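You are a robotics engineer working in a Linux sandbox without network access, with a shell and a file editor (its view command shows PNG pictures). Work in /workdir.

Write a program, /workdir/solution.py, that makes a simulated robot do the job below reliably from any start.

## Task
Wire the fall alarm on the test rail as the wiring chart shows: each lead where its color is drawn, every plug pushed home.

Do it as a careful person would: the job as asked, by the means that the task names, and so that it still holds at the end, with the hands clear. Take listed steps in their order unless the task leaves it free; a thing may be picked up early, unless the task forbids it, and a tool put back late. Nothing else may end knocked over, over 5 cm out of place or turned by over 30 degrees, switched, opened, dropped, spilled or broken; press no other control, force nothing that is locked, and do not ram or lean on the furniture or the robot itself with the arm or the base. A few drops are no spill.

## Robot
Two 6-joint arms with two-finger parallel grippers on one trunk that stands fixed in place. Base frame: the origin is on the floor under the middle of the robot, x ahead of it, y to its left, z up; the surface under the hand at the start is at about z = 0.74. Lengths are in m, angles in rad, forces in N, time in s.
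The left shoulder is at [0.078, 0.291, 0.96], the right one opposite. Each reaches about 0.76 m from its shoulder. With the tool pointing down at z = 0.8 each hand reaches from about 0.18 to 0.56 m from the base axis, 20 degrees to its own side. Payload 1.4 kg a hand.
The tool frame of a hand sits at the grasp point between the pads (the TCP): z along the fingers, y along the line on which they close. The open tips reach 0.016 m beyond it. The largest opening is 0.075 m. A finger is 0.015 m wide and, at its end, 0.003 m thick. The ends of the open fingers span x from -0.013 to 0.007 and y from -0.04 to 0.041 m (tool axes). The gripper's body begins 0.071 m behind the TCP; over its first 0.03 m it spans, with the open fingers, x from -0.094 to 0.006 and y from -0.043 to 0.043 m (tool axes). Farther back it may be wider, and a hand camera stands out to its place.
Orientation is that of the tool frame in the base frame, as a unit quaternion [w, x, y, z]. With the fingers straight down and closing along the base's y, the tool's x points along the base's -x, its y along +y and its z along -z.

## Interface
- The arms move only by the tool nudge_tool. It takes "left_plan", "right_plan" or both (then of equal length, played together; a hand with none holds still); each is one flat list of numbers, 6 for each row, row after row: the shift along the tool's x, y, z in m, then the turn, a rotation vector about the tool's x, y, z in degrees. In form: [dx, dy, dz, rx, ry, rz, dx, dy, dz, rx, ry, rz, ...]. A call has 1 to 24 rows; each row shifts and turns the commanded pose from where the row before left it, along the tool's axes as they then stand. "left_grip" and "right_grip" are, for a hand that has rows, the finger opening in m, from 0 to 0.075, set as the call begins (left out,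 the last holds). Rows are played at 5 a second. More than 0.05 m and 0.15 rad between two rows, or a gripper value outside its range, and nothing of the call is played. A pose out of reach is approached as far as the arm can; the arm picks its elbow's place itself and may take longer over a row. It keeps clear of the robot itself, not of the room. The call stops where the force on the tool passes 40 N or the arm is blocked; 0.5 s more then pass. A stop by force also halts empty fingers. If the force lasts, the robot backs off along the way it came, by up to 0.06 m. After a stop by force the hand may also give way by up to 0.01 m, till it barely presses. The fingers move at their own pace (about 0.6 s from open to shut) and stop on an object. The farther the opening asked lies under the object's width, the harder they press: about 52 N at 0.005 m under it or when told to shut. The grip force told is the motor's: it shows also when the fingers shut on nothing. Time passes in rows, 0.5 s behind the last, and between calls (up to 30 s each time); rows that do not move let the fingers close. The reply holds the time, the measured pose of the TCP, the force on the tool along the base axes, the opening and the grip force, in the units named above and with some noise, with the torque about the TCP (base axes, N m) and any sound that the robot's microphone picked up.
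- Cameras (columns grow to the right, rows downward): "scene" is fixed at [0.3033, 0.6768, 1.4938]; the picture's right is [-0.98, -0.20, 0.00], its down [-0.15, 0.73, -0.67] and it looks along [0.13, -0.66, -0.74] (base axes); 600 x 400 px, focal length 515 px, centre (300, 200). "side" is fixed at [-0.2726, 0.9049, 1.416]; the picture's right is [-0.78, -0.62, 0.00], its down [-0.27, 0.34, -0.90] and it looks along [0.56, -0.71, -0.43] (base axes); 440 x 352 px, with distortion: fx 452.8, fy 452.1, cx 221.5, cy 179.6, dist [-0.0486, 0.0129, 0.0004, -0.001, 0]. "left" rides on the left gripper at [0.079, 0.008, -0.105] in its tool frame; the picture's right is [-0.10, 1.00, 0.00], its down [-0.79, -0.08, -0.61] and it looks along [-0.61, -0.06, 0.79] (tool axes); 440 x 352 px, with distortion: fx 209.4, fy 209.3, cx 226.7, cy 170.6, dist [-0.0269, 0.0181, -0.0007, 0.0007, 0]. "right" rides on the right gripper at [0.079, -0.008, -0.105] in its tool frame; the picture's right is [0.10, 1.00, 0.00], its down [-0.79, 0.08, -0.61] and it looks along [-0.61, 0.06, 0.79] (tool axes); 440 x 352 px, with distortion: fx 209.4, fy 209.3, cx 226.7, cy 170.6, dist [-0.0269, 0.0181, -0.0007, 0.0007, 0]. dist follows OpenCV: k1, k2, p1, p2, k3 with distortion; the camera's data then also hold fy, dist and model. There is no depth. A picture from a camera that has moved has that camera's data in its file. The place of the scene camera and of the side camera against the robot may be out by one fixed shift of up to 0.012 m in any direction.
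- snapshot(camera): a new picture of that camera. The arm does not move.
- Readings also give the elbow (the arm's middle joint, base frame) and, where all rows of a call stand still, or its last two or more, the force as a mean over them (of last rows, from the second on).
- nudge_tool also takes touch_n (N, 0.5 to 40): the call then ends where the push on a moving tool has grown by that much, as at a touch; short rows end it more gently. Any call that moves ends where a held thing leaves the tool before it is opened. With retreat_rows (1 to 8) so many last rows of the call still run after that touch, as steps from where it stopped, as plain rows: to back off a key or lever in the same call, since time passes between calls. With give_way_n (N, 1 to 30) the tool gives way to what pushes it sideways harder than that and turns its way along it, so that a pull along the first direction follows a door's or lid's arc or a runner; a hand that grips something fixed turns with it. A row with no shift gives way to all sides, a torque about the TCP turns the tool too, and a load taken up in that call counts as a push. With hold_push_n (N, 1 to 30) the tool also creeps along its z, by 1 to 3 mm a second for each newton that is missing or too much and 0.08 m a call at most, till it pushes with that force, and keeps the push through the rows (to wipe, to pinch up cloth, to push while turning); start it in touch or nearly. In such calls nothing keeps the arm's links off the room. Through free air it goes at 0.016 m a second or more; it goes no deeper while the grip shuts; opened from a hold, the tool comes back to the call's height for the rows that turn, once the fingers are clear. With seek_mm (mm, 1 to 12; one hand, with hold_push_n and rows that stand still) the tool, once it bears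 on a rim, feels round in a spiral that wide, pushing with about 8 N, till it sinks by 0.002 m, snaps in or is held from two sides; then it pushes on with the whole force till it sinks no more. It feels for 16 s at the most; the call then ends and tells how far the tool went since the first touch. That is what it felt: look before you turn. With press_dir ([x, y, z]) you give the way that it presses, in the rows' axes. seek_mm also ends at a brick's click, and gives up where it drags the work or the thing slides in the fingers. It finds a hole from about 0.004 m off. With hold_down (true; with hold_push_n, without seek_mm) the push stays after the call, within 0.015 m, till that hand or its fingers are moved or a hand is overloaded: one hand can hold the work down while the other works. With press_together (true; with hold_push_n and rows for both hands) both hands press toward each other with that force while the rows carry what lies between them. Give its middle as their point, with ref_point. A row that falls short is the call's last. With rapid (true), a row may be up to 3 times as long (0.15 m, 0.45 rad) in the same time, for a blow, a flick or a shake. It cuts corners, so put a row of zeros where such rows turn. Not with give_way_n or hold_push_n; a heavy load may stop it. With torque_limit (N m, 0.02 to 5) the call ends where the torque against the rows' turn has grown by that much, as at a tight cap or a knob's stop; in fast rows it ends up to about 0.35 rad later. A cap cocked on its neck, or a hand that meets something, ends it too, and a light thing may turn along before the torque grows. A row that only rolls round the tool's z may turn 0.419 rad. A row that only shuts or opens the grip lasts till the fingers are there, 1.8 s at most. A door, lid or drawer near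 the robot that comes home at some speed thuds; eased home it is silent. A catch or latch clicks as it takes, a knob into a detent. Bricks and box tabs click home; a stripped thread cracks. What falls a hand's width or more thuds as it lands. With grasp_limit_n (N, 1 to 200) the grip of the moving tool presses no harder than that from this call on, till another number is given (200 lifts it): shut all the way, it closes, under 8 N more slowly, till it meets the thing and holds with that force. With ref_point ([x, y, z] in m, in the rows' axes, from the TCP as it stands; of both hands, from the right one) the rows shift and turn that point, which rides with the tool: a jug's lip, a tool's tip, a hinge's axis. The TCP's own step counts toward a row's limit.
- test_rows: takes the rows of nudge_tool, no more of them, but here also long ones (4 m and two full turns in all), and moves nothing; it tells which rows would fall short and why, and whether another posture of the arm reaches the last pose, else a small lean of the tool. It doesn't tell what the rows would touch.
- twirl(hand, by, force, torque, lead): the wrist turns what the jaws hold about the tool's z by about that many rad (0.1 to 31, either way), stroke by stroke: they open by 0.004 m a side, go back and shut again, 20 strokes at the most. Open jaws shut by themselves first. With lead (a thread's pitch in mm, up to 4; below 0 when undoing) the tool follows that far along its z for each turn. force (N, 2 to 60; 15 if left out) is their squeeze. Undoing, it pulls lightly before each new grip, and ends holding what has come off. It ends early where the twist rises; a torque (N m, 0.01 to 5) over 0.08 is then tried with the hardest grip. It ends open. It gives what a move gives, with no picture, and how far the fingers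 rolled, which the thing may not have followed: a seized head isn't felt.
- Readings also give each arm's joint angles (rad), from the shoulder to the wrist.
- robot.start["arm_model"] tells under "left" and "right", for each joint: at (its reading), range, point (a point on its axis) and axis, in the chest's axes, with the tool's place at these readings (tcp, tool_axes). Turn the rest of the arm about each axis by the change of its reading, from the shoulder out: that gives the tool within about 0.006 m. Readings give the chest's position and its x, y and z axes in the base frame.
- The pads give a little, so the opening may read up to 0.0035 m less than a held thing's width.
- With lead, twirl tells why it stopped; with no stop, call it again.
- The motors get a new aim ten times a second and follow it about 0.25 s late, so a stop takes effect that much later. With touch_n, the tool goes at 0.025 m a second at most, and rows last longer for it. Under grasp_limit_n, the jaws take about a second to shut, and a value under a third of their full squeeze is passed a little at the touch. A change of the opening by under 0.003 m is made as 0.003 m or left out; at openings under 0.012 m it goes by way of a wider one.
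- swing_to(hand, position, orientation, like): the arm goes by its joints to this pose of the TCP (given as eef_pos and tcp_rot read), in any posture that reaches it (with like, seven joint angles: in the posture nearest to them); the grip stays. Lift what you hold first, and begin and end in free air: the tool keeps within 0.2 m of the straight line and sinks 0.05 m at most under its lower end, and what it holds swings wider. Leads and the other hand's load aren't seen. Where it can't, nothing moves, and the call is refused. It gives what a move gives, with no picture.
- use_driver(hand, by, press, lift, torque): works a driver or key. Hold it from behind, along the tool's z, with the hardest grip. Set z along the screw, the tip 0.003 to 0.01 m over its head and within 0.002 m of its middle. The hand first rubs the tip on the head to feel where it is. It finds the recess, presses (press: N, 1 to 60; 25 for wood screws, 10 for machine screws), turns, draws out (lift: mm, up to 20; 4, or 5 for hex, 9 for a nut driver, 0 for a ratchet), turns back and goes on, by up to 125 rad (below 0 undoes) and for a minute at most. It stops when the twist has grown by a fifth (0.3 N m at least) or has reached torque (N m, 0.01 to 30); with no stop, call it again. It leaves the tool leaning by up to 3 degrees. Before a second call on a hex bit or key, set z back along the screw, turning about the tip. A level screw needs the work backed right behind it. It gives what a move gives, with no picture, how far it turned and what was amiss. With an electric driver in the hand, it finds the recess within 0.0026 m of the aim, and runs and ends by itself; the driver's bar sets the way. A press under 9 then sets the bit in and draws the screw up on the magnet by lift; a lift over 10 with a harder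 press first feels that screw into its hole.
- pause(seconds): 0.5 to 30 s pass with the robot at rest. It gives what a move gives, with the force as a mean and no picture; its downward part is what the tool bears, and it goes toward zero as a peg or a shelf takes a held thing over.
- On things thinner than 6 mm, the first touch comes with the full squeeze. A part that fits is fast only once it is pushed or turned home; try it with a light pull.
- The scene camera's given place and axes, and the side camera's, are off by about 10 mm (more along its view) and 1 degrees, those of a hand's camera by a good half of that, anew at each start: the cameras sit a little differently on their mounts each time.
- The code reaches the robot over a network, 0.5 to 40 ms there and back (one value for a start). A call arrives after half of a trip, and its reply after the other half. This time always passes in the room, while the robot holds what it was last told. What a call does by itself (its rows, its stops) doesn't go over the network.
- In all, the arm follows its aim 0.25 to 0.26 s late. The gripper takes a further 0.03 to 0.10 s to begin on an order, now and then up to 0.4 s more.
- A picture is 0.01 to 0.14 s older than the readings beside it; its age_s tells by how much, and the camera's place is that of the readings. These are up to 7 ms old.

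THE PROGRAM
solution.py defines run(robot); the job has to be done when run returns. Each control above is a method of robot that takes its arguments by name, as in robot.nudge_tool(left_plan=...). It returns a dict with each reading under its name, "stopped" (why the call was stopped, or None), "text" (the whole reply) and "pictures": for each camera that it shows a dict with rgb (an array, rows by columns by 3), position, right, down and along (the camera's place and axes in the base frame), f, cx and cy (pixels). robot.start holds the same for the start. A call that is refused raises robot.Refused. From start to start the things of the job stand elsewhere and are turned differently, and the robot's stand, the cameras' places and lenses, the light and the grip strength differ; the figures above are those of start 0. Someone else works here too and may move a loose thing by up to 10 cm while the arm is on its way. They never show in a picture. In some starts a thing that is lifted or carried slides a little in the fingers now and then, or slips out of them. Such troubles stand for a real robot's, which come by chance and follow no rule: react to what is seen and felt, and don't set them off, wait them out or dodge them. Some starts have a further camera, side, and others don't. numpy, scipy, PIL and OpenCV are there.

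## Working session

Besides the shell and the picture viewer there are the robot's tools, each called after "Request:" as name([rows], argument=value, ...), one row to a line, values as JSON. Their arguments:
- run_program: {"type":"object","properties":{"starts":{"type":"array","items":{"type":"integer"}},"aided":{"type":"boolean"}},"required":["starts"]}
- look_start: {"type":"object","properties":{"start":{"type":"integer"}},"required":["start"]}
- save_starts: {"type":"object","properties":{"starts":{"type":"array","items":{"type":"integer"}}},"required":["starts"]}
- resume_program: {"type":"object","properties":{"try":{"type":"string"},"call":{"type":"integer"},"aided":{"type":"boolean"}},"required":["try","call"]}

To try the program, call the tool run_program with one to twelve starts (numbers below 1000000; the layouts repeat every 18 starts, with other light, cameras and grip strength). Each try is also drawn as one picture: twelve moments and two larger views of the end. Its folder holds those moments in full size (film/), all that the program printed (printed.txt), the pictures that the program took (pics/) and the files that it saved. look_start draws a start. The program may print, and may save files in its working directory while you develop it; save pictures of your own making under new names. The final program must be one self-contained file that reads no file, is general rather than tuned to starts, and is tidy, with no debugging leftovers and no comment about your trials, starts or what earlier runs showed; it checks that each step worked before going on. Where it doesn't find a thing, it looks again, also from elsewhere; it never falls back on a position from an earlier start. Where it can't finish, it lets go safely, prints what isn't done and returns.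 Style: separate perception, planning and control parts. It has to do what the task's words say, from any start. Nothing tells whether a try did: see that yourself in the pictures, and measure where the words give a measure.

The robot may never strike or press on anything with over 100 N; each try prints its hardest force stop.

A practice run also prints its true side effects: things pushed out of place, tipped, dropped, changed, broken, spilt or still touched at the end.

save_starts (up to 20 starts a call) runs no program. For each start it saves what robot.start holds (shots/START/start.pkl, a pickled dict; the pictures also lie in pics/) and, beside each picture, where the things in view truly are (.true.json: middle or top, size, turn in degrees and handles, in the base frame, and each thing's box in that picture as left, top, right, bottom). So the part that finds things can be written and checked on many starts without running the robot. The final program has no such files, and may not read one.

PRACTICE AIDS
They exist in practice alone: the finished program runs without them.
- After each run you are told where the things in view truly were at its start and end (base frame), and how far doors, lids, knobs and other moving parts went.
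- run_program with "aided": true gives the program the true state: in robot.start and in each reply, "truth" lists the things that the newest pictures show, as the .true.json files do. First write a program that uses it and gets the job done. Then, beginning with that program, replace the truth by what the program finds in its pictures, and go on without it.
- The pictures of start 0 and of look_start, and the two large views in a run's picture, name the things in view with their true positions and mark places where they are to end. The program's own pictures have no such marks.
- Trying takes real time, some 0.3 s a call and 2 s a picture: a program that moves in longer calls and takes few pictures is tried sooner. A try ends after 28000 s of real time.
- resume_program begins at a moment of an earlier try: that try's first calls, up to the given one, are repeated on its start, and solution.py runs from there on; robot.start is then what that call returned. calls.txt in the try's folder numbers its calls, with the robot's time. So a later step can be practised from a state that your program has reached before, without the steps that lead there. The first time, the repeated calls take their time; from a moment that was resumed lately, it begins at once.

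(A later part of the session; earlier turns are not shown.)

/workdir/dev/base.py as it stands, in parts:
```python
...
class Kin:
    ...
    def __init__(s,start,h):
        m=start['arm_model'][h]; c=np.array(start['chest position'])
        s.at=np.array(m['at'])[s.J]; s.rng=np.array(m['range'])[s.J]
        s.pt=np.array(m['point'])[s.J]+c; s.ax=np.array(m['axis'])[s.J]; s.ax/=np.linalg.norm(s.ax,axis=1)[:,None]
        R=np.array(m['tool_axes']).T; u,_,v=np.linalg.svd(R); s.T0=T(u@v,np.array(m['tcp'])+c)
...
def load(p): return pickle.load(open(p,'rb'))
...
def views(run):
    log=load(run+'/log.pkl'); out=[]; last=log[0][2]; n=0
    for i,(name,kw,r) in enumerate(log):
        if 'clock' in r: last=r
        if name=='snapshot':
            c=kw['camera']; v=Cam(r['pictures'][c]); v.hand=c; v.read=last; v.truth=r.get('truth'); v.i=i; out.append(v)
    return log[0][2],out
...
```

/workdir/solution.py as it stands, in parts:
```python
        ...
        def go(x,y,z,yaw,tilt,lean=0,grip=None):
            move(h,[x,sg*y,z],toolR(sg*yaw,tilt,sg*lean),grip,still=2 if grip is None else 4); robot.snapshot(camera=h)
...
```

```bash
mkdir -p /workdir/src; cd /workdir/src; cat > p1_geometry.py <<'EOF'
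"""Wire the fall alarm on the test rail as its wiring chart shows.

The marks printed on the rail's units serve as a gauge: each picture of a hand camera that shows
some of them tells where that hand really is. Every plug is found on the table, picked up, measured
in the fingers, lined up with its socket, pushed home and checked.

Parts: known shapes, geometry, perception, planning, control, the job.
"""
import itertools
from dataclasses import dataclass

import cv2
import numpy as np

# ======================================================================================
# Known shapes (m)
# ======================================================================================

HANDS = ("left", "right")
TABLE_Z = 0.74

# Rail frame: origin in the middle of the row of sockets, x into the units, y to the left, z up.
SOCKET_HEIGHT = 0.035
SOCKET_Y = np.array([365, 270, 156, 110, 64, -64, -110, -156, -280, -405]) / 1000
# Units: middle y, width, top.
UNITS = np.array([[365, 70, 52], [270, 70, 52], [110, 156, 82], [-110, 156, 82],
                  [-280, 80, 52], [-405, 90, 52]]) / 1000
# Dark marks on the units' fronts: y, z, half width, half height. The sockets come first.
MARKS = np.vstack([
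    [[y, 0, 0.0035, 0.0035] for y in SOCKET_Y],
    np.array([
        [366.0, 41.3, 10.2, 3.8], [365.1, 30.1, 20.7, 3.8], [365.8, 16.3, 11.2, 4.1],
        [269.3, 41.3, 17.6, 3.8], [270.3, 30.0, 20.7, 3.8], [270.8, 16.3, 11.2, 4.1],
        [156.5, 67.6, 21.0, 6.6], [86.3, 68.2, 41.1, 6.6], [109.6, 43.6, 48.0, 9.2],
        [157.1, 16.1, 11.2, 4.1], [108.8, 16.2, 18.4, 4.1], [65.4, 15.5, 14.8, 4.1],
        [-85.8, 68.1, 44.2, 6.9], [-154.8, 68.4, 20.7, 6.9], [-110.7, 44.0, 33.5, 10.0],
        [-63.6, 15.9, 12.0, 4.1], [-111.2, 16.1, 16.6, 4.1], [-156.7, 16.3, 19.2, 4.1],
        [-279.9, 41.3, 17.1, 4.1], [-279.7, 30.0, 17.1, 4.1], [-278.4, 15.9, 19.7, 4.1],
        [-404.2, 41.4, 26.1, 4.1], [-404.2, 30.1, 16.1, 4.1], [-404.3, 16.2, 13.0, 4.1],
    ]) / 1000])
PRINT_DEPTH = 0.0005            # the print lies this far behind the sockets' mouths

# Plug frame: origin in the middle of the body, x along the pin.
BODY_LENGTH, BODY_WIDTH, BODY_EDGE = 0.030, 0.015, 0.002
TAIL_LENGTH, TAIL_RADII = 0.010, (0.0042, 0.0025)
PIN_RADIUS = 0.0032
PIN_LENGTH = {"blue": 0.030, "green": 0.030, "yellow": 0.030, "red": 0.030, "black": 0.010}
HUES = {"blue": (45, 100, 190), "green": (45, 135, 60), "yellow": (230, 195, 40), "red": (200, 40, 38)}

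# Sections of a finger in the tool frame: z, near x, far x, thickness.
FINGER = np.array([[16, 6.0, -6, 2.7], [-8, 6.4, -24, 6.9], [-43, 6.7, -51, 21], [-56, 6.8, -90, 25.5]]) / 1000
FINGER_TIP = np.array([0, 0, 0.016])
WIDE_OPEN = 0.075


# ======================================================================================
# Geometry
# ======================================================================================

def turn(vector):
    """Rotation matrix of a rotation vector."""
    return cv2.Rodrigues(np.asarray(vector, float))[0]


def turn_vector(rotation):
    """Rotation vector of a rotation matrix."""
    axis = (rotation - rotation.T)[[2, 0, 1], [1, 2, 0]] / 2
    sine, cosine = np.linalg.norm(axis), (np.trace(rotation) - 1) / 2
    if sine > 1e-6:
        return axis * np.arctan2(sine, cosine) / sine
    return axis if cosine > 0 else cv2.Rodrigues(rotation)[0].ravel()


def pose(rotation=None, position=(0, 0, 0)):
    matrix = np.eye(4)
    if rotation is not None:
        matrix[:3, :3] = rotation
    matrix[:3, 3] = position
    return matrix


def shift(*position):
    return pose(None, position)


def spin(x=0.0, y=0.0, z=0.0):
    """Pose turned about z, then the new y, then the new x (degrees)."""
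    x, y, z = np.radians([x, y, z])
    return pose(turn([0, 0, z]) @ turn([0, y, 0]) @ turn([x, 0, 0]))


def step(six):
    """Pose of a shift and a rotation vector."""
    return pose(turn(six[3:]), six[:3])


def inverse(matrix):
    return pose(matrix[:3, :3].T, -matrix[:3, :3].T @ matrix[:3, 3])


def difference(start, end):
    """The step, in the axes of start, that leads from start to end."""
    change = inverse(start) @ end
    return np.r_[change[:3, 3], turn_vector(change[:3, :3])]


def place(matrix, points):
    return np.asarray(points) @ matrix[:3, :3].T + matrix[:3, 3]


def heading(matrix):
    """Direction of the x axis on the table, in degrees."""
    return np.degrees(np.arctan2(matrix[1, 0], matrix[0, 0]))


def wrap(degrees):
    return (degrees + 180) % 360 - 180


def squared_up(columns):
    left, _, right = np.linalg.svd(np.array(columns, float).T)
    return left @ right


def quaternion_turn(quaternion):
    w, vector = quaternion[0], np.array(quaternion[1:], float)
    sine = np.linalg.norm(vector)
    return turn(vector * 2 * np.arctan2(sine, w) / max(sine, 1e-12))


def jacobian(function, x, value, size=1e-5):
    return np.array([(function(x + size * unit) - value) / size for unit in np.eye(len(x))]).T


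def fit(residuals, start, mean, covariance, rounds=6, outlier=2.0):
    """Robust least squares under a Gaussian prior; gives the estimate and its covariance."""
    x, prior = np.array(start, float), np.linalg.inv(covariance)
    for _ in range(rounds):
        value = residuals(x)
        slope = jacobian(residuals, x, value)
        weighted = slope.T / (1 + (value / outlier) ** 2)
        covariance = np.linalg.inv(weighted @ slope + prior)
        change = covariance @ (weighted @ value + prior @ (x - mean))
        x -= change
        if np.abs(change).max() < 2e-5:
            break
    return x, covariance


class Chain:
    """Kinematics of one arm, as its motors tell them."""

    JOINTS = [0, 1, 3, 4, 5, 6]
    LINK_MASSES = np.array([1.2, 1.0, 0.45, 0.4, 0.75])

    def __init__(self, start, hand):
        model = start["arm_model"][hand]
        chest = pose(squared_up(start["chest axes"]), start["chest position"])
        self.zero = np.array(model["at"])[self.JOINTS]
        self.low, self.high = np.array(model["range"])[self.JOINTS].T
        self.points = place(chest, np.array(model["point"])[self.JOINTS])
        axes = np.array(model["axis"])[self.JOINTS] @ chest[:3, :3].T
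        self.axes = axes / np.linalg.norm(axes, axis=1, keepdims=True)
        self.tool = chest @ pose(squared_up(model["tool_axes"]), model["tcp"])

    def walk(self, joints):
        """Tool pose, and a point and the direction of each joint's axis."""
        rotation, origin = np.eye(3), np.zeros(3)
        points, axes = np.empty((6, 3)), np.empty((6, 3))
        for i, angle in enumerate(joints - self.zero):
            points[i], axes[i] = rotation @ self.points[i] + origin, rotation @ self.axes[i]
            rotation = rotation @ turn(self.axes[i] * angle)
            origin = points[i] - rotation @ self.points[i]
        return pose(rotation, origin) @ self.tool, points, axes

    def forward(self, joints):
        return self.walk(joints)[0]

    def slopes(self, joints):
        """Tool pose and its Jacobian in base axes."""
        tool, points, axes = self.walk(joints)
        return tool, np.vstack([np.cross(axes, tool[:3, 3] - points).T, axes.T])

    def solve(self, goal, joints, margin=0.0):
        """Joint angles for a tool pose, sought from the given ones, and whether they reach it."""
        scale = np.array([1, 1, 1, 0.2, 0.2, 0.2])
        for _ in range(25):
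            tool, slope = self.slopes(joints)
            error = scale * np.r_[goal[:3, 3] - tool[:3, 3], turn_vector(goal[:3, :3] @ tool[:3, :3].T)]
            if np.linalg.norm(error) < 2e-5:
                break
            slope *= scale[:, None]
            change = np.linalg.solve(slope.T @ slope + 2e-5 * np.eye(6), slope.T @ error)
            change *= min(1.0, 0.5 / np.abs(change).max())
            before, joints = joints, np.clip(joints + change, self.low + margin, self.high - margin)
            if np.abs(joints - before).max() < 1e-4:
                break
        return joints, np.linalg.norm(error) < 5e-4

    def weight_torques(self, joints):
        tool, points, axes = self.walk(joints)
        middles = np.array([(points[1] + points[2]) / 2, (points[2] + points[3]) / 2, points[4], points[5],
                            place(tool, [-0.035, 0, -0.11])])
        levers = np.array([self.LINK_MASSES[max(i - 1, 0):] @ (middles[max(i - 1, 0):] - points[i])
                           for i in range(6)])
        return 9.81 * (axes[:, 1] * levers[:, 0] - axes[:, 0] * levers[:, 1])


def ring(x, radius, count=8):
    angles = np.arange(count) * 2 * np.pi / count
    return np.c_[np.full(count, x), radius * np.cos(angles), radius * np.sin(angles)]


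def corners(low, high):
    return np.array(list(itertools.product(*zip(low, high))), float)


def plug_parts():
    """The coloured parts of a plug, each as the corners of a convex solid: body and tail."""
    half = np.array([BODY_LENGTH, BODY_WIDTH, BODY_WIDTH]) / 2
    cuts = 0.6 * BODY_EDGE * (1 - np.eye(3))
    body = np.vstack([corners(cut - half, half - cut) for cut in cuts])
    tail = np.vstack([ring(-half[0], TAIL_RADII[0]), ring(-half[0] - TAIL_LENGTH, TAIL_RADII[1])])
    return [body, tail]


def pin_part(colour):
    return np.vstack([ring(BODY_LENGTH / 2 + x, PIN_RADIUS) for x in (0, PIN_LENGTH[colour])])


def finger_parts(opening, sides=(1, -1)):
    """The fingers as convex solids in the tool frame."""
    parts = []
    for side in sides:
        inner = opening / 2
        sections = [np.array([[near, side * inner, z], [far, side * inner, z],
                              [near, side * (inner + thick), z], [far, side * (inner + min(thick, 0.004)), z]])
                    for z, near, far, thick in FINGER]
        parts += [np.vstack(pair) for pair in zip(sections, sections[1:])]
    return parts


def palm_parts(opening):
    """What lies behind the fingers: their feet, the slide and the motor."""
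    reach = opening / 2 + 0.03
    return [corners([-0.094, -reach, -0.072], [0.010, reach, -0.052]),
            corners([-0.098, -0.046, -0.092], [0.012, 0.046, -0.056]),
            corners([-0.098, -0.035, -0.20], [-0.008, 0.035, -0.09])]
EOF
cat > p2_perception.py <<'EOF'


# ======================================================================================
# Perception
# ======================================================================================

class View:
    """One picture of a hand camera. Its pose is the best estimate of where that camera truly was."""

    def __init__(self, hand, picture, opening):
        self.hand, self.opening = hand, opening
        self.rgb = np.asarray(picture["rgb"], np.float32)
        self.grey = np.ascontiguousarray(self.rgb[..., 1])
        self.read_pose = pose(squared_up([picture[k] for k in ("right", "down", "along")]), picture["position"])
        self.focal = np.array([picture["f"], picture.get("fy", picture["f"])], float)
        self.centre = np.array([picture["cx"], picture["cy"]], float) - 0.5
        self.bend = np.array(picture.get("dist", np.zeros(5)), float)
        self.size = np.array(self.grey.shape[::-1])
        self.pose = self.read_pose
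        self.tool = None
        self.marks = {}
        self.covers = {}

    def project(self, points, camera=None):
        """Pixels of points; those beside or behind the camera land far outside the picture."""
        camera = self.pose if camera is None else camera
        local = (np.asarray(points) - camera[:3, 3]) @ camera[:3, :3]
        x, y = np.moveaxis(local[..., :2] / np.maximum(local[..., 2:], 1e-3), -1, 0)
        square = np.minimum(x * x + y * y, 2.5)
        k1, k2, p1, p2, k3 = self.bend
        gain = 1 + square * (k1 + square * (k2 + square * k3))
        skew = 2 * np.clip(x * y, -2, 2)
        bent = np.stack([x * gain + p1 * skew + p2 * (square + 2 * np.minimum(x * x, 2.5)),
                         y * gain + p2 * skew + p1 * (square + 2 * np.minimum(y * y, 2.5))], -1)
        return bent * self.focal + self.centre

    def inside(self, pixels, border=1):
        return ((pixels >= border) & (pixels <= self.size - 1 - border)).all(-1)

    def sample(self, image, points, camera=None):
        """The image's values at a 2-d grid of points, and which of these are in the picture."""
        pixels = self.project(points, camera).astype(np.float32)
        return cv2.remap(image, pixels[..., 0], pixels[..., 1], cv2.INTER_LINEAR), self.inside(pixels)

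    def shadow(self, parts, frame, grow=0):
        """Mask of the pixels that convex solids, given in a frame, cover."""
        mask = np.zeros(self.grey.shape, np.uint8)
        for part in parts:
            outline = cv2.convexHull(np.round(self.project(place(frame, part)) * 8).astype(np.int32))
            cv2.fillConvexPoly(mask, outline, 1, shift=3)
        return (cv2.dilate(mask, disc(grow)) if grow else mask) > 0

    def gripper_mask(self, grow=2):
        return (self.shadow(finger_parts(self.opening), self.tool, grow)
                | self.shadow(palm_parts(self.opening), self.tool, 5))

    def coverage(self, parts, frame, pixels, blur, camera=None):
        """How much of each pixel convex solids cover, with soft edges."""
        distance = np.min([outline_distance(self.project(place(frame, part), camera), pixels)
                           for part in parts], axis=0)
        return 0.5 - 0.5 * np.tanh(distance / blur)

    def balanced(self):
        """The picture with the table's grey as 1 in all three colours."""
        if "balanced" not in self.covers:
            pixels = self.rgb[::3, ::3].reshape(-1, 3)
            light = pixels.mean(1)
            plain = pixels[(np.ptp(pixels, axis=1) < 0.3 * light) & (light > 0.6 * np.percentile(light, 90))]
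            top = self.rgb[:self.size[1] // 2:3, ::3].reshape(-1, 3)
            tint = np.median(top / np.maximum(top.mean(1, keepdims=True), 1), axis=0)
            self.covers["balanced"] = self.rgb / (tint * np.median(plain.mean(1))).astype(np.float32)
        return self.covers["balanced"]

    def cover(self, colour):
        """How much of each pixel a lead of this colour covers (0 to 1)."""
        if colour not in self.covers:
            self.covers[colour] = dark_cover(self.balanced()) if colour == "black" \
                else colour_cover(self.balanced(), HUES[colour])
        return self.covers[colour]


def disc(radius):
    return cv2.getStructuringElement(cv2.MORPH_ELLIPSE, (2 * radius + 1,) * 2)


def outline_distance(points, pixels):
    """Signed distance of pixels from the convex outline of points; below zero inside."""
    outline = points[cv2.convexHull(points.astype(np.float32), returnPoints=False)[:, 0]]
    edges = np.roll(outline, -1, 0) - outline
    normals = edges[:, ::-1] * [1, -1] / np.maximum(np.hypot(*edges.T), 1e-9)[:, None]
    return (pixels @ normals.T - (outline * normals).sum(1)).max(1)


def colour_cover(image, hue):
    hue = np.array(hue, np.float32) - np.mean(hue, dtype=np.float32)
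    hue /= np.linalg.norm(hue)
    light = image.mean(2)
    chroma = image - light[..., None]
    strength = chroma @ hue
    match = strength / np.maximum(np.linalg.norm(chroma, axis=2), 1e-3)
    core = (match > 0.93) & (strength > 0.09) & (strength > 0.36 * light)
    full = cv2.dilate(strength * core, disc(2))
    cover = np.clip(strength / np.maximum(full, 1e-3), 0, 1) * (full > 0) * (match > 0.6)
    solid = cv2.morphologyEx((core | (cover > 0.5)).astype(np.uint8), cv2.MORPH_CLOSE, disc(1))
    return np.maximum(cover, cv2.erode(solid, disc(1))).astype(np.float32)


def dark_cover(image):
    light = image.max(2)
    core = (light < 0.45) & (np.ptp(image, axis=2) < 0.09)
    darkest = cv2.erode(np.where(core, light, 9).astype(np.float32), disc(2))
    ground = np.maximum(cv2.dilate(light, disc(3)), 0.6)
    cover = np.clip((ground - light) / np.maximum(ground - darkest, 0.1), 0, 1) * (darkest < 9)
    cover *= np.ptp(image, axis=2) < 0.14
    solid = cv2.morphologyEx((core | (cover > 0.5)).astype(np.uint8), cv2.MORPH_CLOSE, disc(1))
    return np.maximum(cover, cv2.erode(solid, disc(1))).astype(np.float32)


def pixels_of(mask):
    return np.argwhere(mask)[:, ::-1].astype(float)


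# ---- the rail ------------------------------------------------------------------------

def front_grid(ys, zs):
    y, z = np.meshgrid(ys, zs)
    return np.stack([np.zeros_like(y), y, z], -1)


def rail_pattern(ys, zs):
    """What the units' fronts look like: above zero on the marks, below zero between them."""
    _, y, z = np.moveaxis(front_grid(ys, zs), -1, 0)
    pattern, front = np.zeros(y.shape, np.float32), np.zeros(y.shape, bool)
    for middle, width, top in UNITS:
        front |= (abs(y - middle) < width / 2 - 0.005) & (z < top - 0.004)
    for index, (mark_y, mark_z, half_width, half_height) in enumerate(MARKS):
        weight = 3 if index < len(SOCKET_Y) else 1 if half_height < 0.006 else 0.5
        pattern[(abs(y - mark_y) < half_width) & (abs(z - mark_z) < half_height)] = weight
    return cv2.GaussianBlur((pattern - pattern[front].mean()) * front, (0, 0), 0.7)


def search_rail(view, camera, reach, distances, rolls, yaws):
    """The camera pose in the rail frame, near a guess, from which the fronts look most as they should."""
    cell = 0.002
    ys, zs = np.arange(0.41, -0.46, -cell), np.arange(0.085, -0.02, -cell)
    pattern = rail_pattern(ys, zs)
    across, up = (np.array(reach) / cell).astype(int)
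    grid = front_grid(ys[0] + cell * (across - np.arange(len(ys) + 2 * across)),
                      zs[0] + cell * (up - np.arange(len(zs) + 2 * up)))
    grey = cv2.GaussianBlur(view.grey, (0, 0), 0.6)
    pivot = shift(*place(camera, [0, 0, 0.13]))
    found = []
    for distance, roll, yaw in itertools.product(distances, rolls, yaws):
        guess = shift(distance, 0, 0) @ pivot @ spin(x=roll, z=yaw) @ inverse(pivot) @ camera
        image, seen = view.sample(grey, grid, guess)
        ground = cv2.morphologyEx(image, cv2.MORPH_CLOSE, np.ones((7, 7), np.uint8))
        dark = np.clip(1 - image / np.maximum(ground, 1), 0, 0.45) * (seen & (ground > 70))
        _, score, _, (column, row) = cv2.minMaxLoc(cv2.matchTemplate(dark, pattern, cv2.TM_CCORR))
        found.append((score, shift(0, (column - across) * cell, (row - up) * cell) @ guess))
    return max(found, key=lambda entry: entry[0])[1]


def measure_mark(view, camera, index, hidden):
    """Pixel of the middle of a mark near where it is expected, or None where it is not in plain sight."""
    y, z, half_width, half_height = MARKS[index]
    cell, socket = 0.0005, index < len(SOCKET_Y)
    margin = (0.004, 0.004) if socket else (0.0035, 0.0018 if half_height < 0.006 else 0.0025)
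    ys, zs = (np.arange(-n, n + 1) * cell for n in np.round(np.add((half_width, half_height), margin) / cell))
    middle = np.array([y, z])
    for _ in range(5):
        grid = front_grid(middle[0] + ys, middle[1] + zs)
        image, seen = view.sample(view.grey, grid, camera)
        rim = np.r_[image[0], image[-1], image[:, 0], image[:, -1]]
        ground = max(np.percentile(rim, 70), 1)
        dark = np.clip(0.9 - image / ground, 0, None)
        if not seen.all() or dark.sum() < 5:
            return None
        middle = middle + np.array([dark.sum(0) @ ys, dark.sum(1) @ zs]) / dark.sum()
    ink = dark.sum() * cell ** 2 / (4 * half_width * half_height)
    plain = np.percentile(rim, 2) > 0.75 * ground and not view.sample(hidden, grid, camera)[0].any()
    if plain and (0.2 if socket else 0.08) < ink < 0.7 and np.abs(middle - (y, z)).max() < 0.005:
        return view.project([0, *middle], camera)
    return None


def measure_marks(view, camera, hidden):
    hidden = hidden.astype(np.uint8)
    points = np.c_[np.zeros(len(MARKS)), MARKS[:, :2]]
    sight = points - camera[:3, 3]
    distance = np.linalg.norm(sight, axis=1)
    clear = view.inside(view.project(points, camera), 3) & (sight[:, 0] > 0.4 * distance) & (distance < 0.6)
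    pixels = {index: measure_mark(view, camera, index, hidden) for index in np.flatnonzero(clear)}
    return {index: pixel for index, pixel in pixels.items() if pixel is not None}


def mark_errors(view, camera, marks):
    """How far the measured marks lie from where that camera would see them, in standard deviations."""
    indices = np.array(list(marks))
    socket = indices < len(SOCKET_Y)
    points = np.c_[np.where(socket, 0, PRINT_DEPTH), MARKS[indices, :2]]
    spread = np.where(socket[:, None], [0.12, 0.12], [0.6, 0.18])
    return ((view.project(points, camera) - np.array(list(marks.values()))) / spread).ravel()


class Calibration:
    """Where the rail stands and how the true hands differ from their readings.

    The state holds the rail's place and heading and, for each arm, the joints' offsets, their sag
    under the arm's weight, the camera's turn on its mount and a small rest that fades as the arm moves.
    """

    SAG = np.radians([0, 0.07, -0.06, 0.55, 0.6, 0.6])
    REST = np.r_[[0.0007] * 3, np.radians([0.25] * 3)]
    ARM_SPREAD = np.r_[np.radians([1, 0.8, 0.8, 1.5, 2, 2.5]), np.radians([0.01, 0.03, 0.03, 0.15, 0.3, 0.3]),
                       np.radians([0.4] * 3), REST]

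    def __init__(self, start, chains):
        self.chains = chains
        self.state = np.r_[0.5, 0, TABLE_Z + SOCKET_HEIGHT, 0, np.zeros(2 * len(self.ARM_SPREAD))]
        self.covariance = np.diag(np.r_[0.1, 0.1, 0.0005, 0.2, self.ARM_SPREAD, self.ARM_SPREAD] ** 2)
        self.read_mount, self.mount, self.last_joints = {}, {}, {}
        for hand in HANDS:
            view = View(hand, start["pictures"][hand], WIDE_OPEN)
            tool = pose(quaternion_turn(start[f"{hand}_tcp_rot"]), start[f"{hand}_eef_pos"])
            self.mount[hand] = self.read_mount[hand] = inverse(tool) @ view.read_pose
            self.last_joints[hand] = chains[hand].zero

    def share(self, hand):
        """Indices of the state that bear on this hand: the rail's, then the arm's."""
        count = len(self.ARM_SPREAD)
        return np.r_[0:4, 4 + count * HANDS.index(hand) + np.arange(count)]

    def rail(self, values=None):
        values = self.state if values is None else values
        return pose(turn([0, 0, values[3]]), values[:3])

    def joint_errors(self, hand, joints, values):
        return values[4:10] + (self.SAG + values[10:16]) * self.chains[hand].weight_torques(joints)

    def tool(self, hand, joints, values=None):
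        """True pose of the tool at these joint readings."""
        values = self.state[self.share(hand)] if values is None else values
        return self.chains[hand].forward(joints + self.joint_errors(hand, joints, values)) @ step(values[19:25])

    def camera_in_tool(self, hand, values=None):
        values = self.state[self.share(hand)] if values is None else values
        return shift(*FINGER_TIP) @ pose(turn(values[16:19])) @ shift(*-FINGER_TIP) @ self.mount[hand]

    def joints_for(self, hand, tool, near, margin=0.0):
        """Joint readings at which the tool truly has this pose, and whether the arm reaches it."""
        values, chain = self.state[self.share(hand)], self.chains[hand]
        goal = tool @ inverse(step(values[19:25]))
        joints, reached = chain.solve(goal, near + self.joint_errors(hand, near, values))
        joints = joints - self.joint_errors(hand, joints - values[4:10], values)
        return joints, reached and (joints > chain.low + margin).all() and (joints < chain.high - margin).all()

    def find_mount(self, views):
        """Set where the camera sits on its hand from the outline of the open fingers in some pictures."""
        view, hand = views[0], views[0].hand
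        grey = np.sort([v.grey for v in views], axis=0)[-2]
        darkest, lightest = cv2.erode(grey, disc(3)), cv2.dilate(grey, disc(3))
        level = 1.7 * np.median(grey[-40:, view.size[0] // 3:-view.size[0] // 3])
        cover = np.where(lightest - darkest > 45, (lightest - grey) / np.maximum(lightest - darkest, 1), grey < level)
        view.tool = np.eye(4)
        view.pose = self.read_mount[hand]
        parts, x = finger_parts(view.opening), np.zeros(3)
        tips = view.shadow([corners([-0.012, -0.06, -0.022], [0.012, 0.06, 0.028])], view.tool, 8)
        for blur, stride in ((6, 5), (2.5, 3), (0.9, 1)):
            pixels = pixels_of(tips)[::stride]
            seen = cv2.GaussianBlur(cover.astype(np.float32), (0, 0), max(0.8 * blur - 0.7, 0.01))[tips][::stride]
            x, _ = fit(lambda x: (view.coverage(parts, view.tool, pixels, blur, shift(*x) @ view.pose) - seen) / 0.2,
                       x, np.zeros(3), np.eye(3) * 0.006 ** 2)
        self.mount[hand] = shift(*x) @ self.read_mount[hand]

    def fade(self, hand, joints):
        kept = 0.8 * np.exp(-np.linalg.norm(joints - self.last_joints[hand]) / 0.4)
        rest = self.share(hand)[19:]
        self.state[rest] *= kept
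        self.covariance[rest] *= kept
        self.covariance[:, rest] *= kept
        self.covariance[rest, rest] += (1 - kept ** 2) * self.REST ** 2
        self.last_joints[hand] = joints

    def locate(self, view, joints, blockers=(), search=None):
        """Give the view its true pose and learn from the marks in it. Blockers: (parts, frame or None for the tool)."""
        hand, share = view.hand, self.share(view.hand)
        joints = self.chains[hand].solve(view.read_pose @ inverse(self.read_mount[hand]), joints)[0]
        self.fade(hand, joints)
        mean, covariance = self.state[share], self.covariance[np.ix_(share, share)]

        def camera(values):
            return inverse(self.rail(values)) @ self.tool(hand, joints, values) @ self.camera_in_tool(hand, values)

        def settle(values):
            view.tool = self.tool(hand, joints, values)
            view.pose = view.tool @ self.camera_in_tool(hand, values)

        settle(mean)
        hidden = view.gripper_mask(1)
        for parts, frame in blockers:
            hidden |= view.shadow(parts, view.tool if frame is None else frame, 1)
        guess, values, view.marks = camera(mean), mean, {}
        if search:
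            guess = search_rail(view, guess, **search)
            values, _ = fit(lambda v: difference(guess, camera(v)) / 0.002, mean, mean, covariance, outlier=99)
        for _ in range(3):
            marks = measure_marks(view, guess, hidden)
            if len(marks) < 3:
                return False
            values, narrowed = fit(lambda v: mark_errors(view, camera(v), marks), values, mean, covariance, 4)
            before, guess = guess, camera(values)
            if np.abs(mark_errors(view, guess, marks) - mark_errors(view, before, marks)).max() < 4:
                break
        if np.percentile(np.abs(mark_errors(view, guess, marks)), 75) > 2.5 or (search and len(marks) < 8):
            return False
        gain = self.covariance[:, share] @ np.linalg.inv(covariance)
        self.state = self.state + gain @ (values - mean)
        self.covariance = self.covariance - gain @ (covariance - narrowed) @ gain.T
        view.marks = marks
        settle(values)
        return True


# ---- the plugs -----------------------------------------------------------------------

@dataclass
class Plug:
    colour: str
    pose: np.ndarray
    misfit: float = 0.0     # share of the outline's area that the picture contradicts
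    range: float = 0.0      # distance from the camera that saw it


def fit_plug(view, colour, guess, spread, hidden, blurs=(2.0, 0.9)):
    """Move a plug's outline onto the picture; spread tells how far each of its six freedoms may go."""
    parts, cover, free = plug_parts(), view.cover(colour), np.flatnonzero(spread)
    x = np.zeros(len(free))

    def frame(x):
        six = np.zeros(6)
        six[free] = x
        return guess @ step(six)

    for blur in blurs:
        near = view.shadow(parts, frame(x), int(2 * blur) + 1) & ~hidden
        if near.sum() < 20:
            return Plug(colour, guess, 9.0)
        pixels = pixels_of(near)
        seen = cv2.GaussianBlur(cover, (0, 0), max(0.8 * blur - 0.7, 0.01))[near]
        x, _ = fit(lambda x: (view.coverage(parts, frame(x), pixels, blur) - seen) / 0.3,
                   x, np.zeros(len(free)), np.diag(np.asarray(spread)[free] ** 2), 5)
    drawn = view.coverage(parts, frame(x), pixels, blur)
    misfit = ((drawn - seen) ** 2).sum() / max(drawn.sum(), 1)
    return Plug(colour, frame(x), misfit, np.linalg.norm(frame(x)[:3, 3] - view.pose[:3, 3]))


LYING_Z = TABLE_Z + BODY_WIDTH / 2
TABLE_X, TABLE_Y = np.arange(0.17, 0.58, 0.001), np.arange(-0.56, 0.56, 0.001)


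def table_grid(height):
    x, y = np.meshgrid(TABLE_X, TABLE_Y, indexing="ij")
    return np.stack([x, y, np.full_like(x, height)], -1)


def find_lying_plugs(view, colour, rail, hidden):
    """The plugs of this colour that the view shows on the table in front of the rail."""
    grid = table_grid(LYING_Z)[::2, ::2]
    cover, seen = view.sample(view.cover(colour) * ~hidden, grid)
    solid = (cover > 0.5) & seen & (place(inverse(rail), grid)[..., 0] < -0.002)
    depth = cv2.distanceTransform(solid.astype(np.uint8), cv2.DIST_L2, 5) * 0.002
    depth = cv2.GaussianBlur(depth, (0, 0), 1.5)
    plugs = []
    for _ in range(5):
        cell = np.unravel_index(depth.argmax(), depth.shape)
        if depth[cell] < 0.004:
            break
        plug = fit_lying_plug(view, colour, grid[cell], hidden)
        depth[np.linalg.norm(grid - grid[cell], axis=-1) < 0.012] = 0
        if plug.misfit < 0.2 and all(np.linalg.norm(difference(p.pose, plug.pose)[:3]) > 0.012 for p in plugs):
            plugs.append(plug)
            covered = view.shadow(plug_parts(), plug.pose, 1).astype(np.uint8)
            depth[view.sample(covered, grid)[0] > 0] = 0
    return plugs


def fit_lying_plug(view, colour, position, hidden):
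    """The best plug near a place on the table, whichever way it points."""
    flat = [0.01, 0.01, 0, 0, 0, 0.5]
    guesses = [shift(*position) @ spin(z=angle) for angle in range(0, 180, 20)]
    near = view.shadow([corners([-0.02, -0.02, -0.008], [0.02, 0.02, 0.008])], guesses[0]) & ~hidden
    pixels, seen = pixels_of(near), view.cover(colour)[near]
    if len(pixels) < 20:
        return Plug(colour, guesses[0], 9.0)
    guesses.sort(key=lambda g: ((view.coverage(plug_parts()[:1], g, pixels, 1.5) - seen) ** 2).sum())
    best = min((fit_plug(view, colour, guess, flat, hidden) for guess in guesses[:2]), key=lambda p: p.misfit)
    other = fit_plug(view, colour, best.pose @ spin(z=180), flat, hidden, blurs=(0.9,))
    return max((best, other), key=lambda plug: tail_evidence(view, plug, hidden) - 5 * plug.misfit)


def tail_evidence(view, plug, hidden):
    """How much more of the lead's colour shows behind a plug than before it (-1 to 1)."""
    along = BODY_LENGTH / 2 + np.arange(0.004, 0.0161, 0.002)
    shares = []
    for side in (-1, 1):
        points = place(plug.pose, np.c_[side * along, 0 * along, 0 * along])[None]
        cover, seen = view.sample(view.cover(plug.colour), points)
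        seen &= view.sample(hidden.astype(np.uint8), points)[0] == 0
        shares.append(np.where(seen, cover, 0.5).mean())
    return shares[0] - shares[1]
EOF
cat > /workdir/dev/build.sh <<'EOF'
#!/bin/bash
cd /workdir; cat src/p*.py > dev/sol.py
EOF
chmod +x /workdir/dev/build.sh; /workdir/dev/build.sh
cat > /workdir/dev/t_calib.py <<'EOF'
import sys,time; sys.path.insert(0,'/workdir/dev')
from sol import *
import sol,pickle
np.set_printoptions(suppress=True,linewidth=220,precision=2)
OUT=[]
for run in (0,3,14):
    log=pickle.load(open(f'/workdir/runs/003_start{run}/log.pkl','rb')); st=log[0][2]
    ch={h:Chain(st,h) for h in HANDS}; cal=Calibration(st,ch); V=[]; last=st
    for n,kw,r in log:
        if 'clock' in r: last=r
        if n=='snapshot':
            h=kw['camera']; v=View(h,r['pictures'][h],last[h+'_grip_width']); v.q=np.array(last[h+'_joint angles'])[Chain.JOINTS]; v.truth=r['truth']; V.append(v)
    line=''
    for k0 in (0,34):
        t=time.time(); cal.find_mount([V[k0+i] for i in (8,6,7,9)]); h=V[k0].hand; print(run,h,'mount',(cal.mount[h]-cal.read_mount[h])[:3,3]*1000,time.time()-t)
        for n,k in enumerate([8,6,7,9]+list(range(10,34))+[0,1,2,3,4,5]):
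            v=V[k0+k]; t=time.time()
            s=dict(reach=(0.14,0.04),distances=np.arange(-0.06,0.061,0.01),rolls=(-4,-2,0,2,4),yaws=(-8,-4,0,4,8)) if n==0 else dict(reach=(0.02,0.02),distances=(-0.01,0,0.01),rolls=(-1.5,0,1.5),yaws=(0,)) if n<4 else None
            ok=cal.locate(v,v.q,search=s); v.ok=ok; line+=' %d:%d'%(k,len(v.marks))+('(%.1fs)'%(time.time()-t) if n in(0,1,5) else '')
            rest=cal.state[cal.share(h)][19:]; v.rest=rest.copy()
        print(line); line=''; print('  rail',cal.state[:3]*1000,np.degrees(cal.state[3]),'off',np.degrees(cal.state[cal.share(h)][4:19]),'rest rms',np.sqrt(np.mean([v.rest**2 for v in V[k0:k0+34]],0))*np.r_[[1000]*3,[57.3]*3])
    OUT.append((run,cal,V))
pickle.dump(OUT,open('/tmp/cal.pkl','wb'))
EOF
cd /workdir; time python3 dev/t_calib.py
```

```text
0 left mount [ 3.61 -7.1  -2.7 ] 0.26779770851135254
 8:27(1.9s) 6:19(0.1s) 7:19 9:18 10:9 11:11(0.1s) 12:14 13:8 14:13 15:9 16:6 17:8 18:12 19:7 20:4 21:0 22:4 23:6 24:4 25:3 26:0 27:3 28:9 29:9 30:0 31:0 32:6 33:7 0:15 1:3 2:5 3:5 4:5 5:3
  rail [530.47  19.45 775.  ] -0.5546978195751004 off [ 0.05 -1.14  1.3  -1.08 -0.97  1.41  0.    0.01  0.03 -0.1   0.01  0.   -0.29 -0.32  0.01] rest rms [0.36 0.34 0.22 0.12 0.15 0.1 ]
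0 right mount [ 6.01 -0.69 -6.37] 0.17969942092895508
 8:20(1.9s) 6:15(0.1s) 7:18 9:22 10:14 11:15(0.1s) 12:10 13:7 14:9 15:4 16:6 17:7 18:13 19:6 20:3 21:3 22:0 23:3 24:7 25:3 26:0 27:3 28:11 29:6 30:0 31:0 32:6 33:3 0:16 1:0 2:0 3:0 4:0 5:0
  rail [531.86  21.21 775.21] -0.2185573578195467 off [ 0.27 -0.57  0.85 -0.24  1.05 -2.72  0.   -0.02  0.02 -0.09 -0.09  0.   -0.04 -0.32 -0.25] rest rms [0.32 0.29 0.2  0.09 0.08 0.09]
3 left mount [-1.98  3.19  0.82] 0.13476777076721191
 8:24(1.8s) 6:15(0.1s) 7:18 9:18 10:10 11:15(0.1s) 12:10 13:7 14:10 15:8 16:5 17:9 18:13 19:5 20:0 21:0 22:0 23:8 24:7 25:3 26:0 27:3 28:11 29:7 30:0 31:0 32:7 33:0 0:17 1:0 2:0 3:0 4:0 5:0
  rail [542.19 -20.98 775.51] 0.18923806084927408 off [-0.17 -0.35  0.14 -1.88 -0.12 -3.48  0.   -0.02  0.03 -0.15  0.03  0.   -0.08  0.46 -0.07] rest rms [0.31 0.3  0.18 0.08 0.08 0.08]
3 right mount [0.35 1.97 5.8 ] 0.13634610176086426
 8:25(1.8s) 6:14(0.1s) 7:17 9:18 10:10 11:13(0.1s) 12:12 13:8 14:9 15:5 16:5 17:6 18:12 19:4 20:4 21:3 22:0 23:5 24:3 25:0 26:0 27:3 28:9 29:11 30:0 31:0 32:4 33:0 0:18 1:0 2:0 3:0 4:0 5:0
  rail [534.93 -33.18 775.85] -1.0003925645013292 off [ 0.03 -0.15  0.31  0.46  2.79  2.23  0.   -0.03  0.02 -0.05 -0.01  0.    0.11  0.29 -0.49] rest rms [0.48 0.41 0.29 0.07 0.1  0.09]
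14 left mount [-1.14 -4.45  7.62] 0.17767596244812012
 8:25(1.9s) 6:17(0.1s) 7:16 9:20 10:6 11:15(0.1s) 12:8 13:8 14:10 15:3 16:8 17:4 18:7 19:5 20:4 21:7 22:0 23:5 24:7 25:0 26:0 27:5 28:13 29:7 30:3 31:0 32:10 33:5 0:19 1:5 2:7 3:7 4:7 5:5
  rail [479.6   23.63 775.88] -0.21717147194162795 off [ 0.07 -0.29  0.51  0.09  0.1   2.38  0.   -0.02  0.04 -0.12  0.06  0.   -0.48 -0.05 -0.25] rest rms [0.49 0.44 0.29 0.09 0.1  0.09]
14 right mount [-4.38  3.41  5.86] 0.13909673690795898
 8:22(1.9s) 6:16(0.1s) 7:18 9:22 10:9 11:14(0.1s) 12:6 13:10 14:6 15:0 16:9 17:3 18:6 19:7 20:3 21:7 22:0 23:4 24:8 25:4 26:4 27:6 28:13 29:5 30:0 31:0 32:8 33:6 0:20 1:6 2:7 3:7 4:7 5:5
  rail [484.75  31.49 776.39] 0.8302407529924558 off [ 0.25 -0.65  0.38 -1.74 -1.61 -0.5   0.    0.01  0.03 -0.08  0.24  0.    0.17 -0.06  0.22] rest rms [0.45 0.34 0.2  0.09 0.11 0.07]
real	0m27.047s
user	0m23.874s
sys	0m3.220s
```

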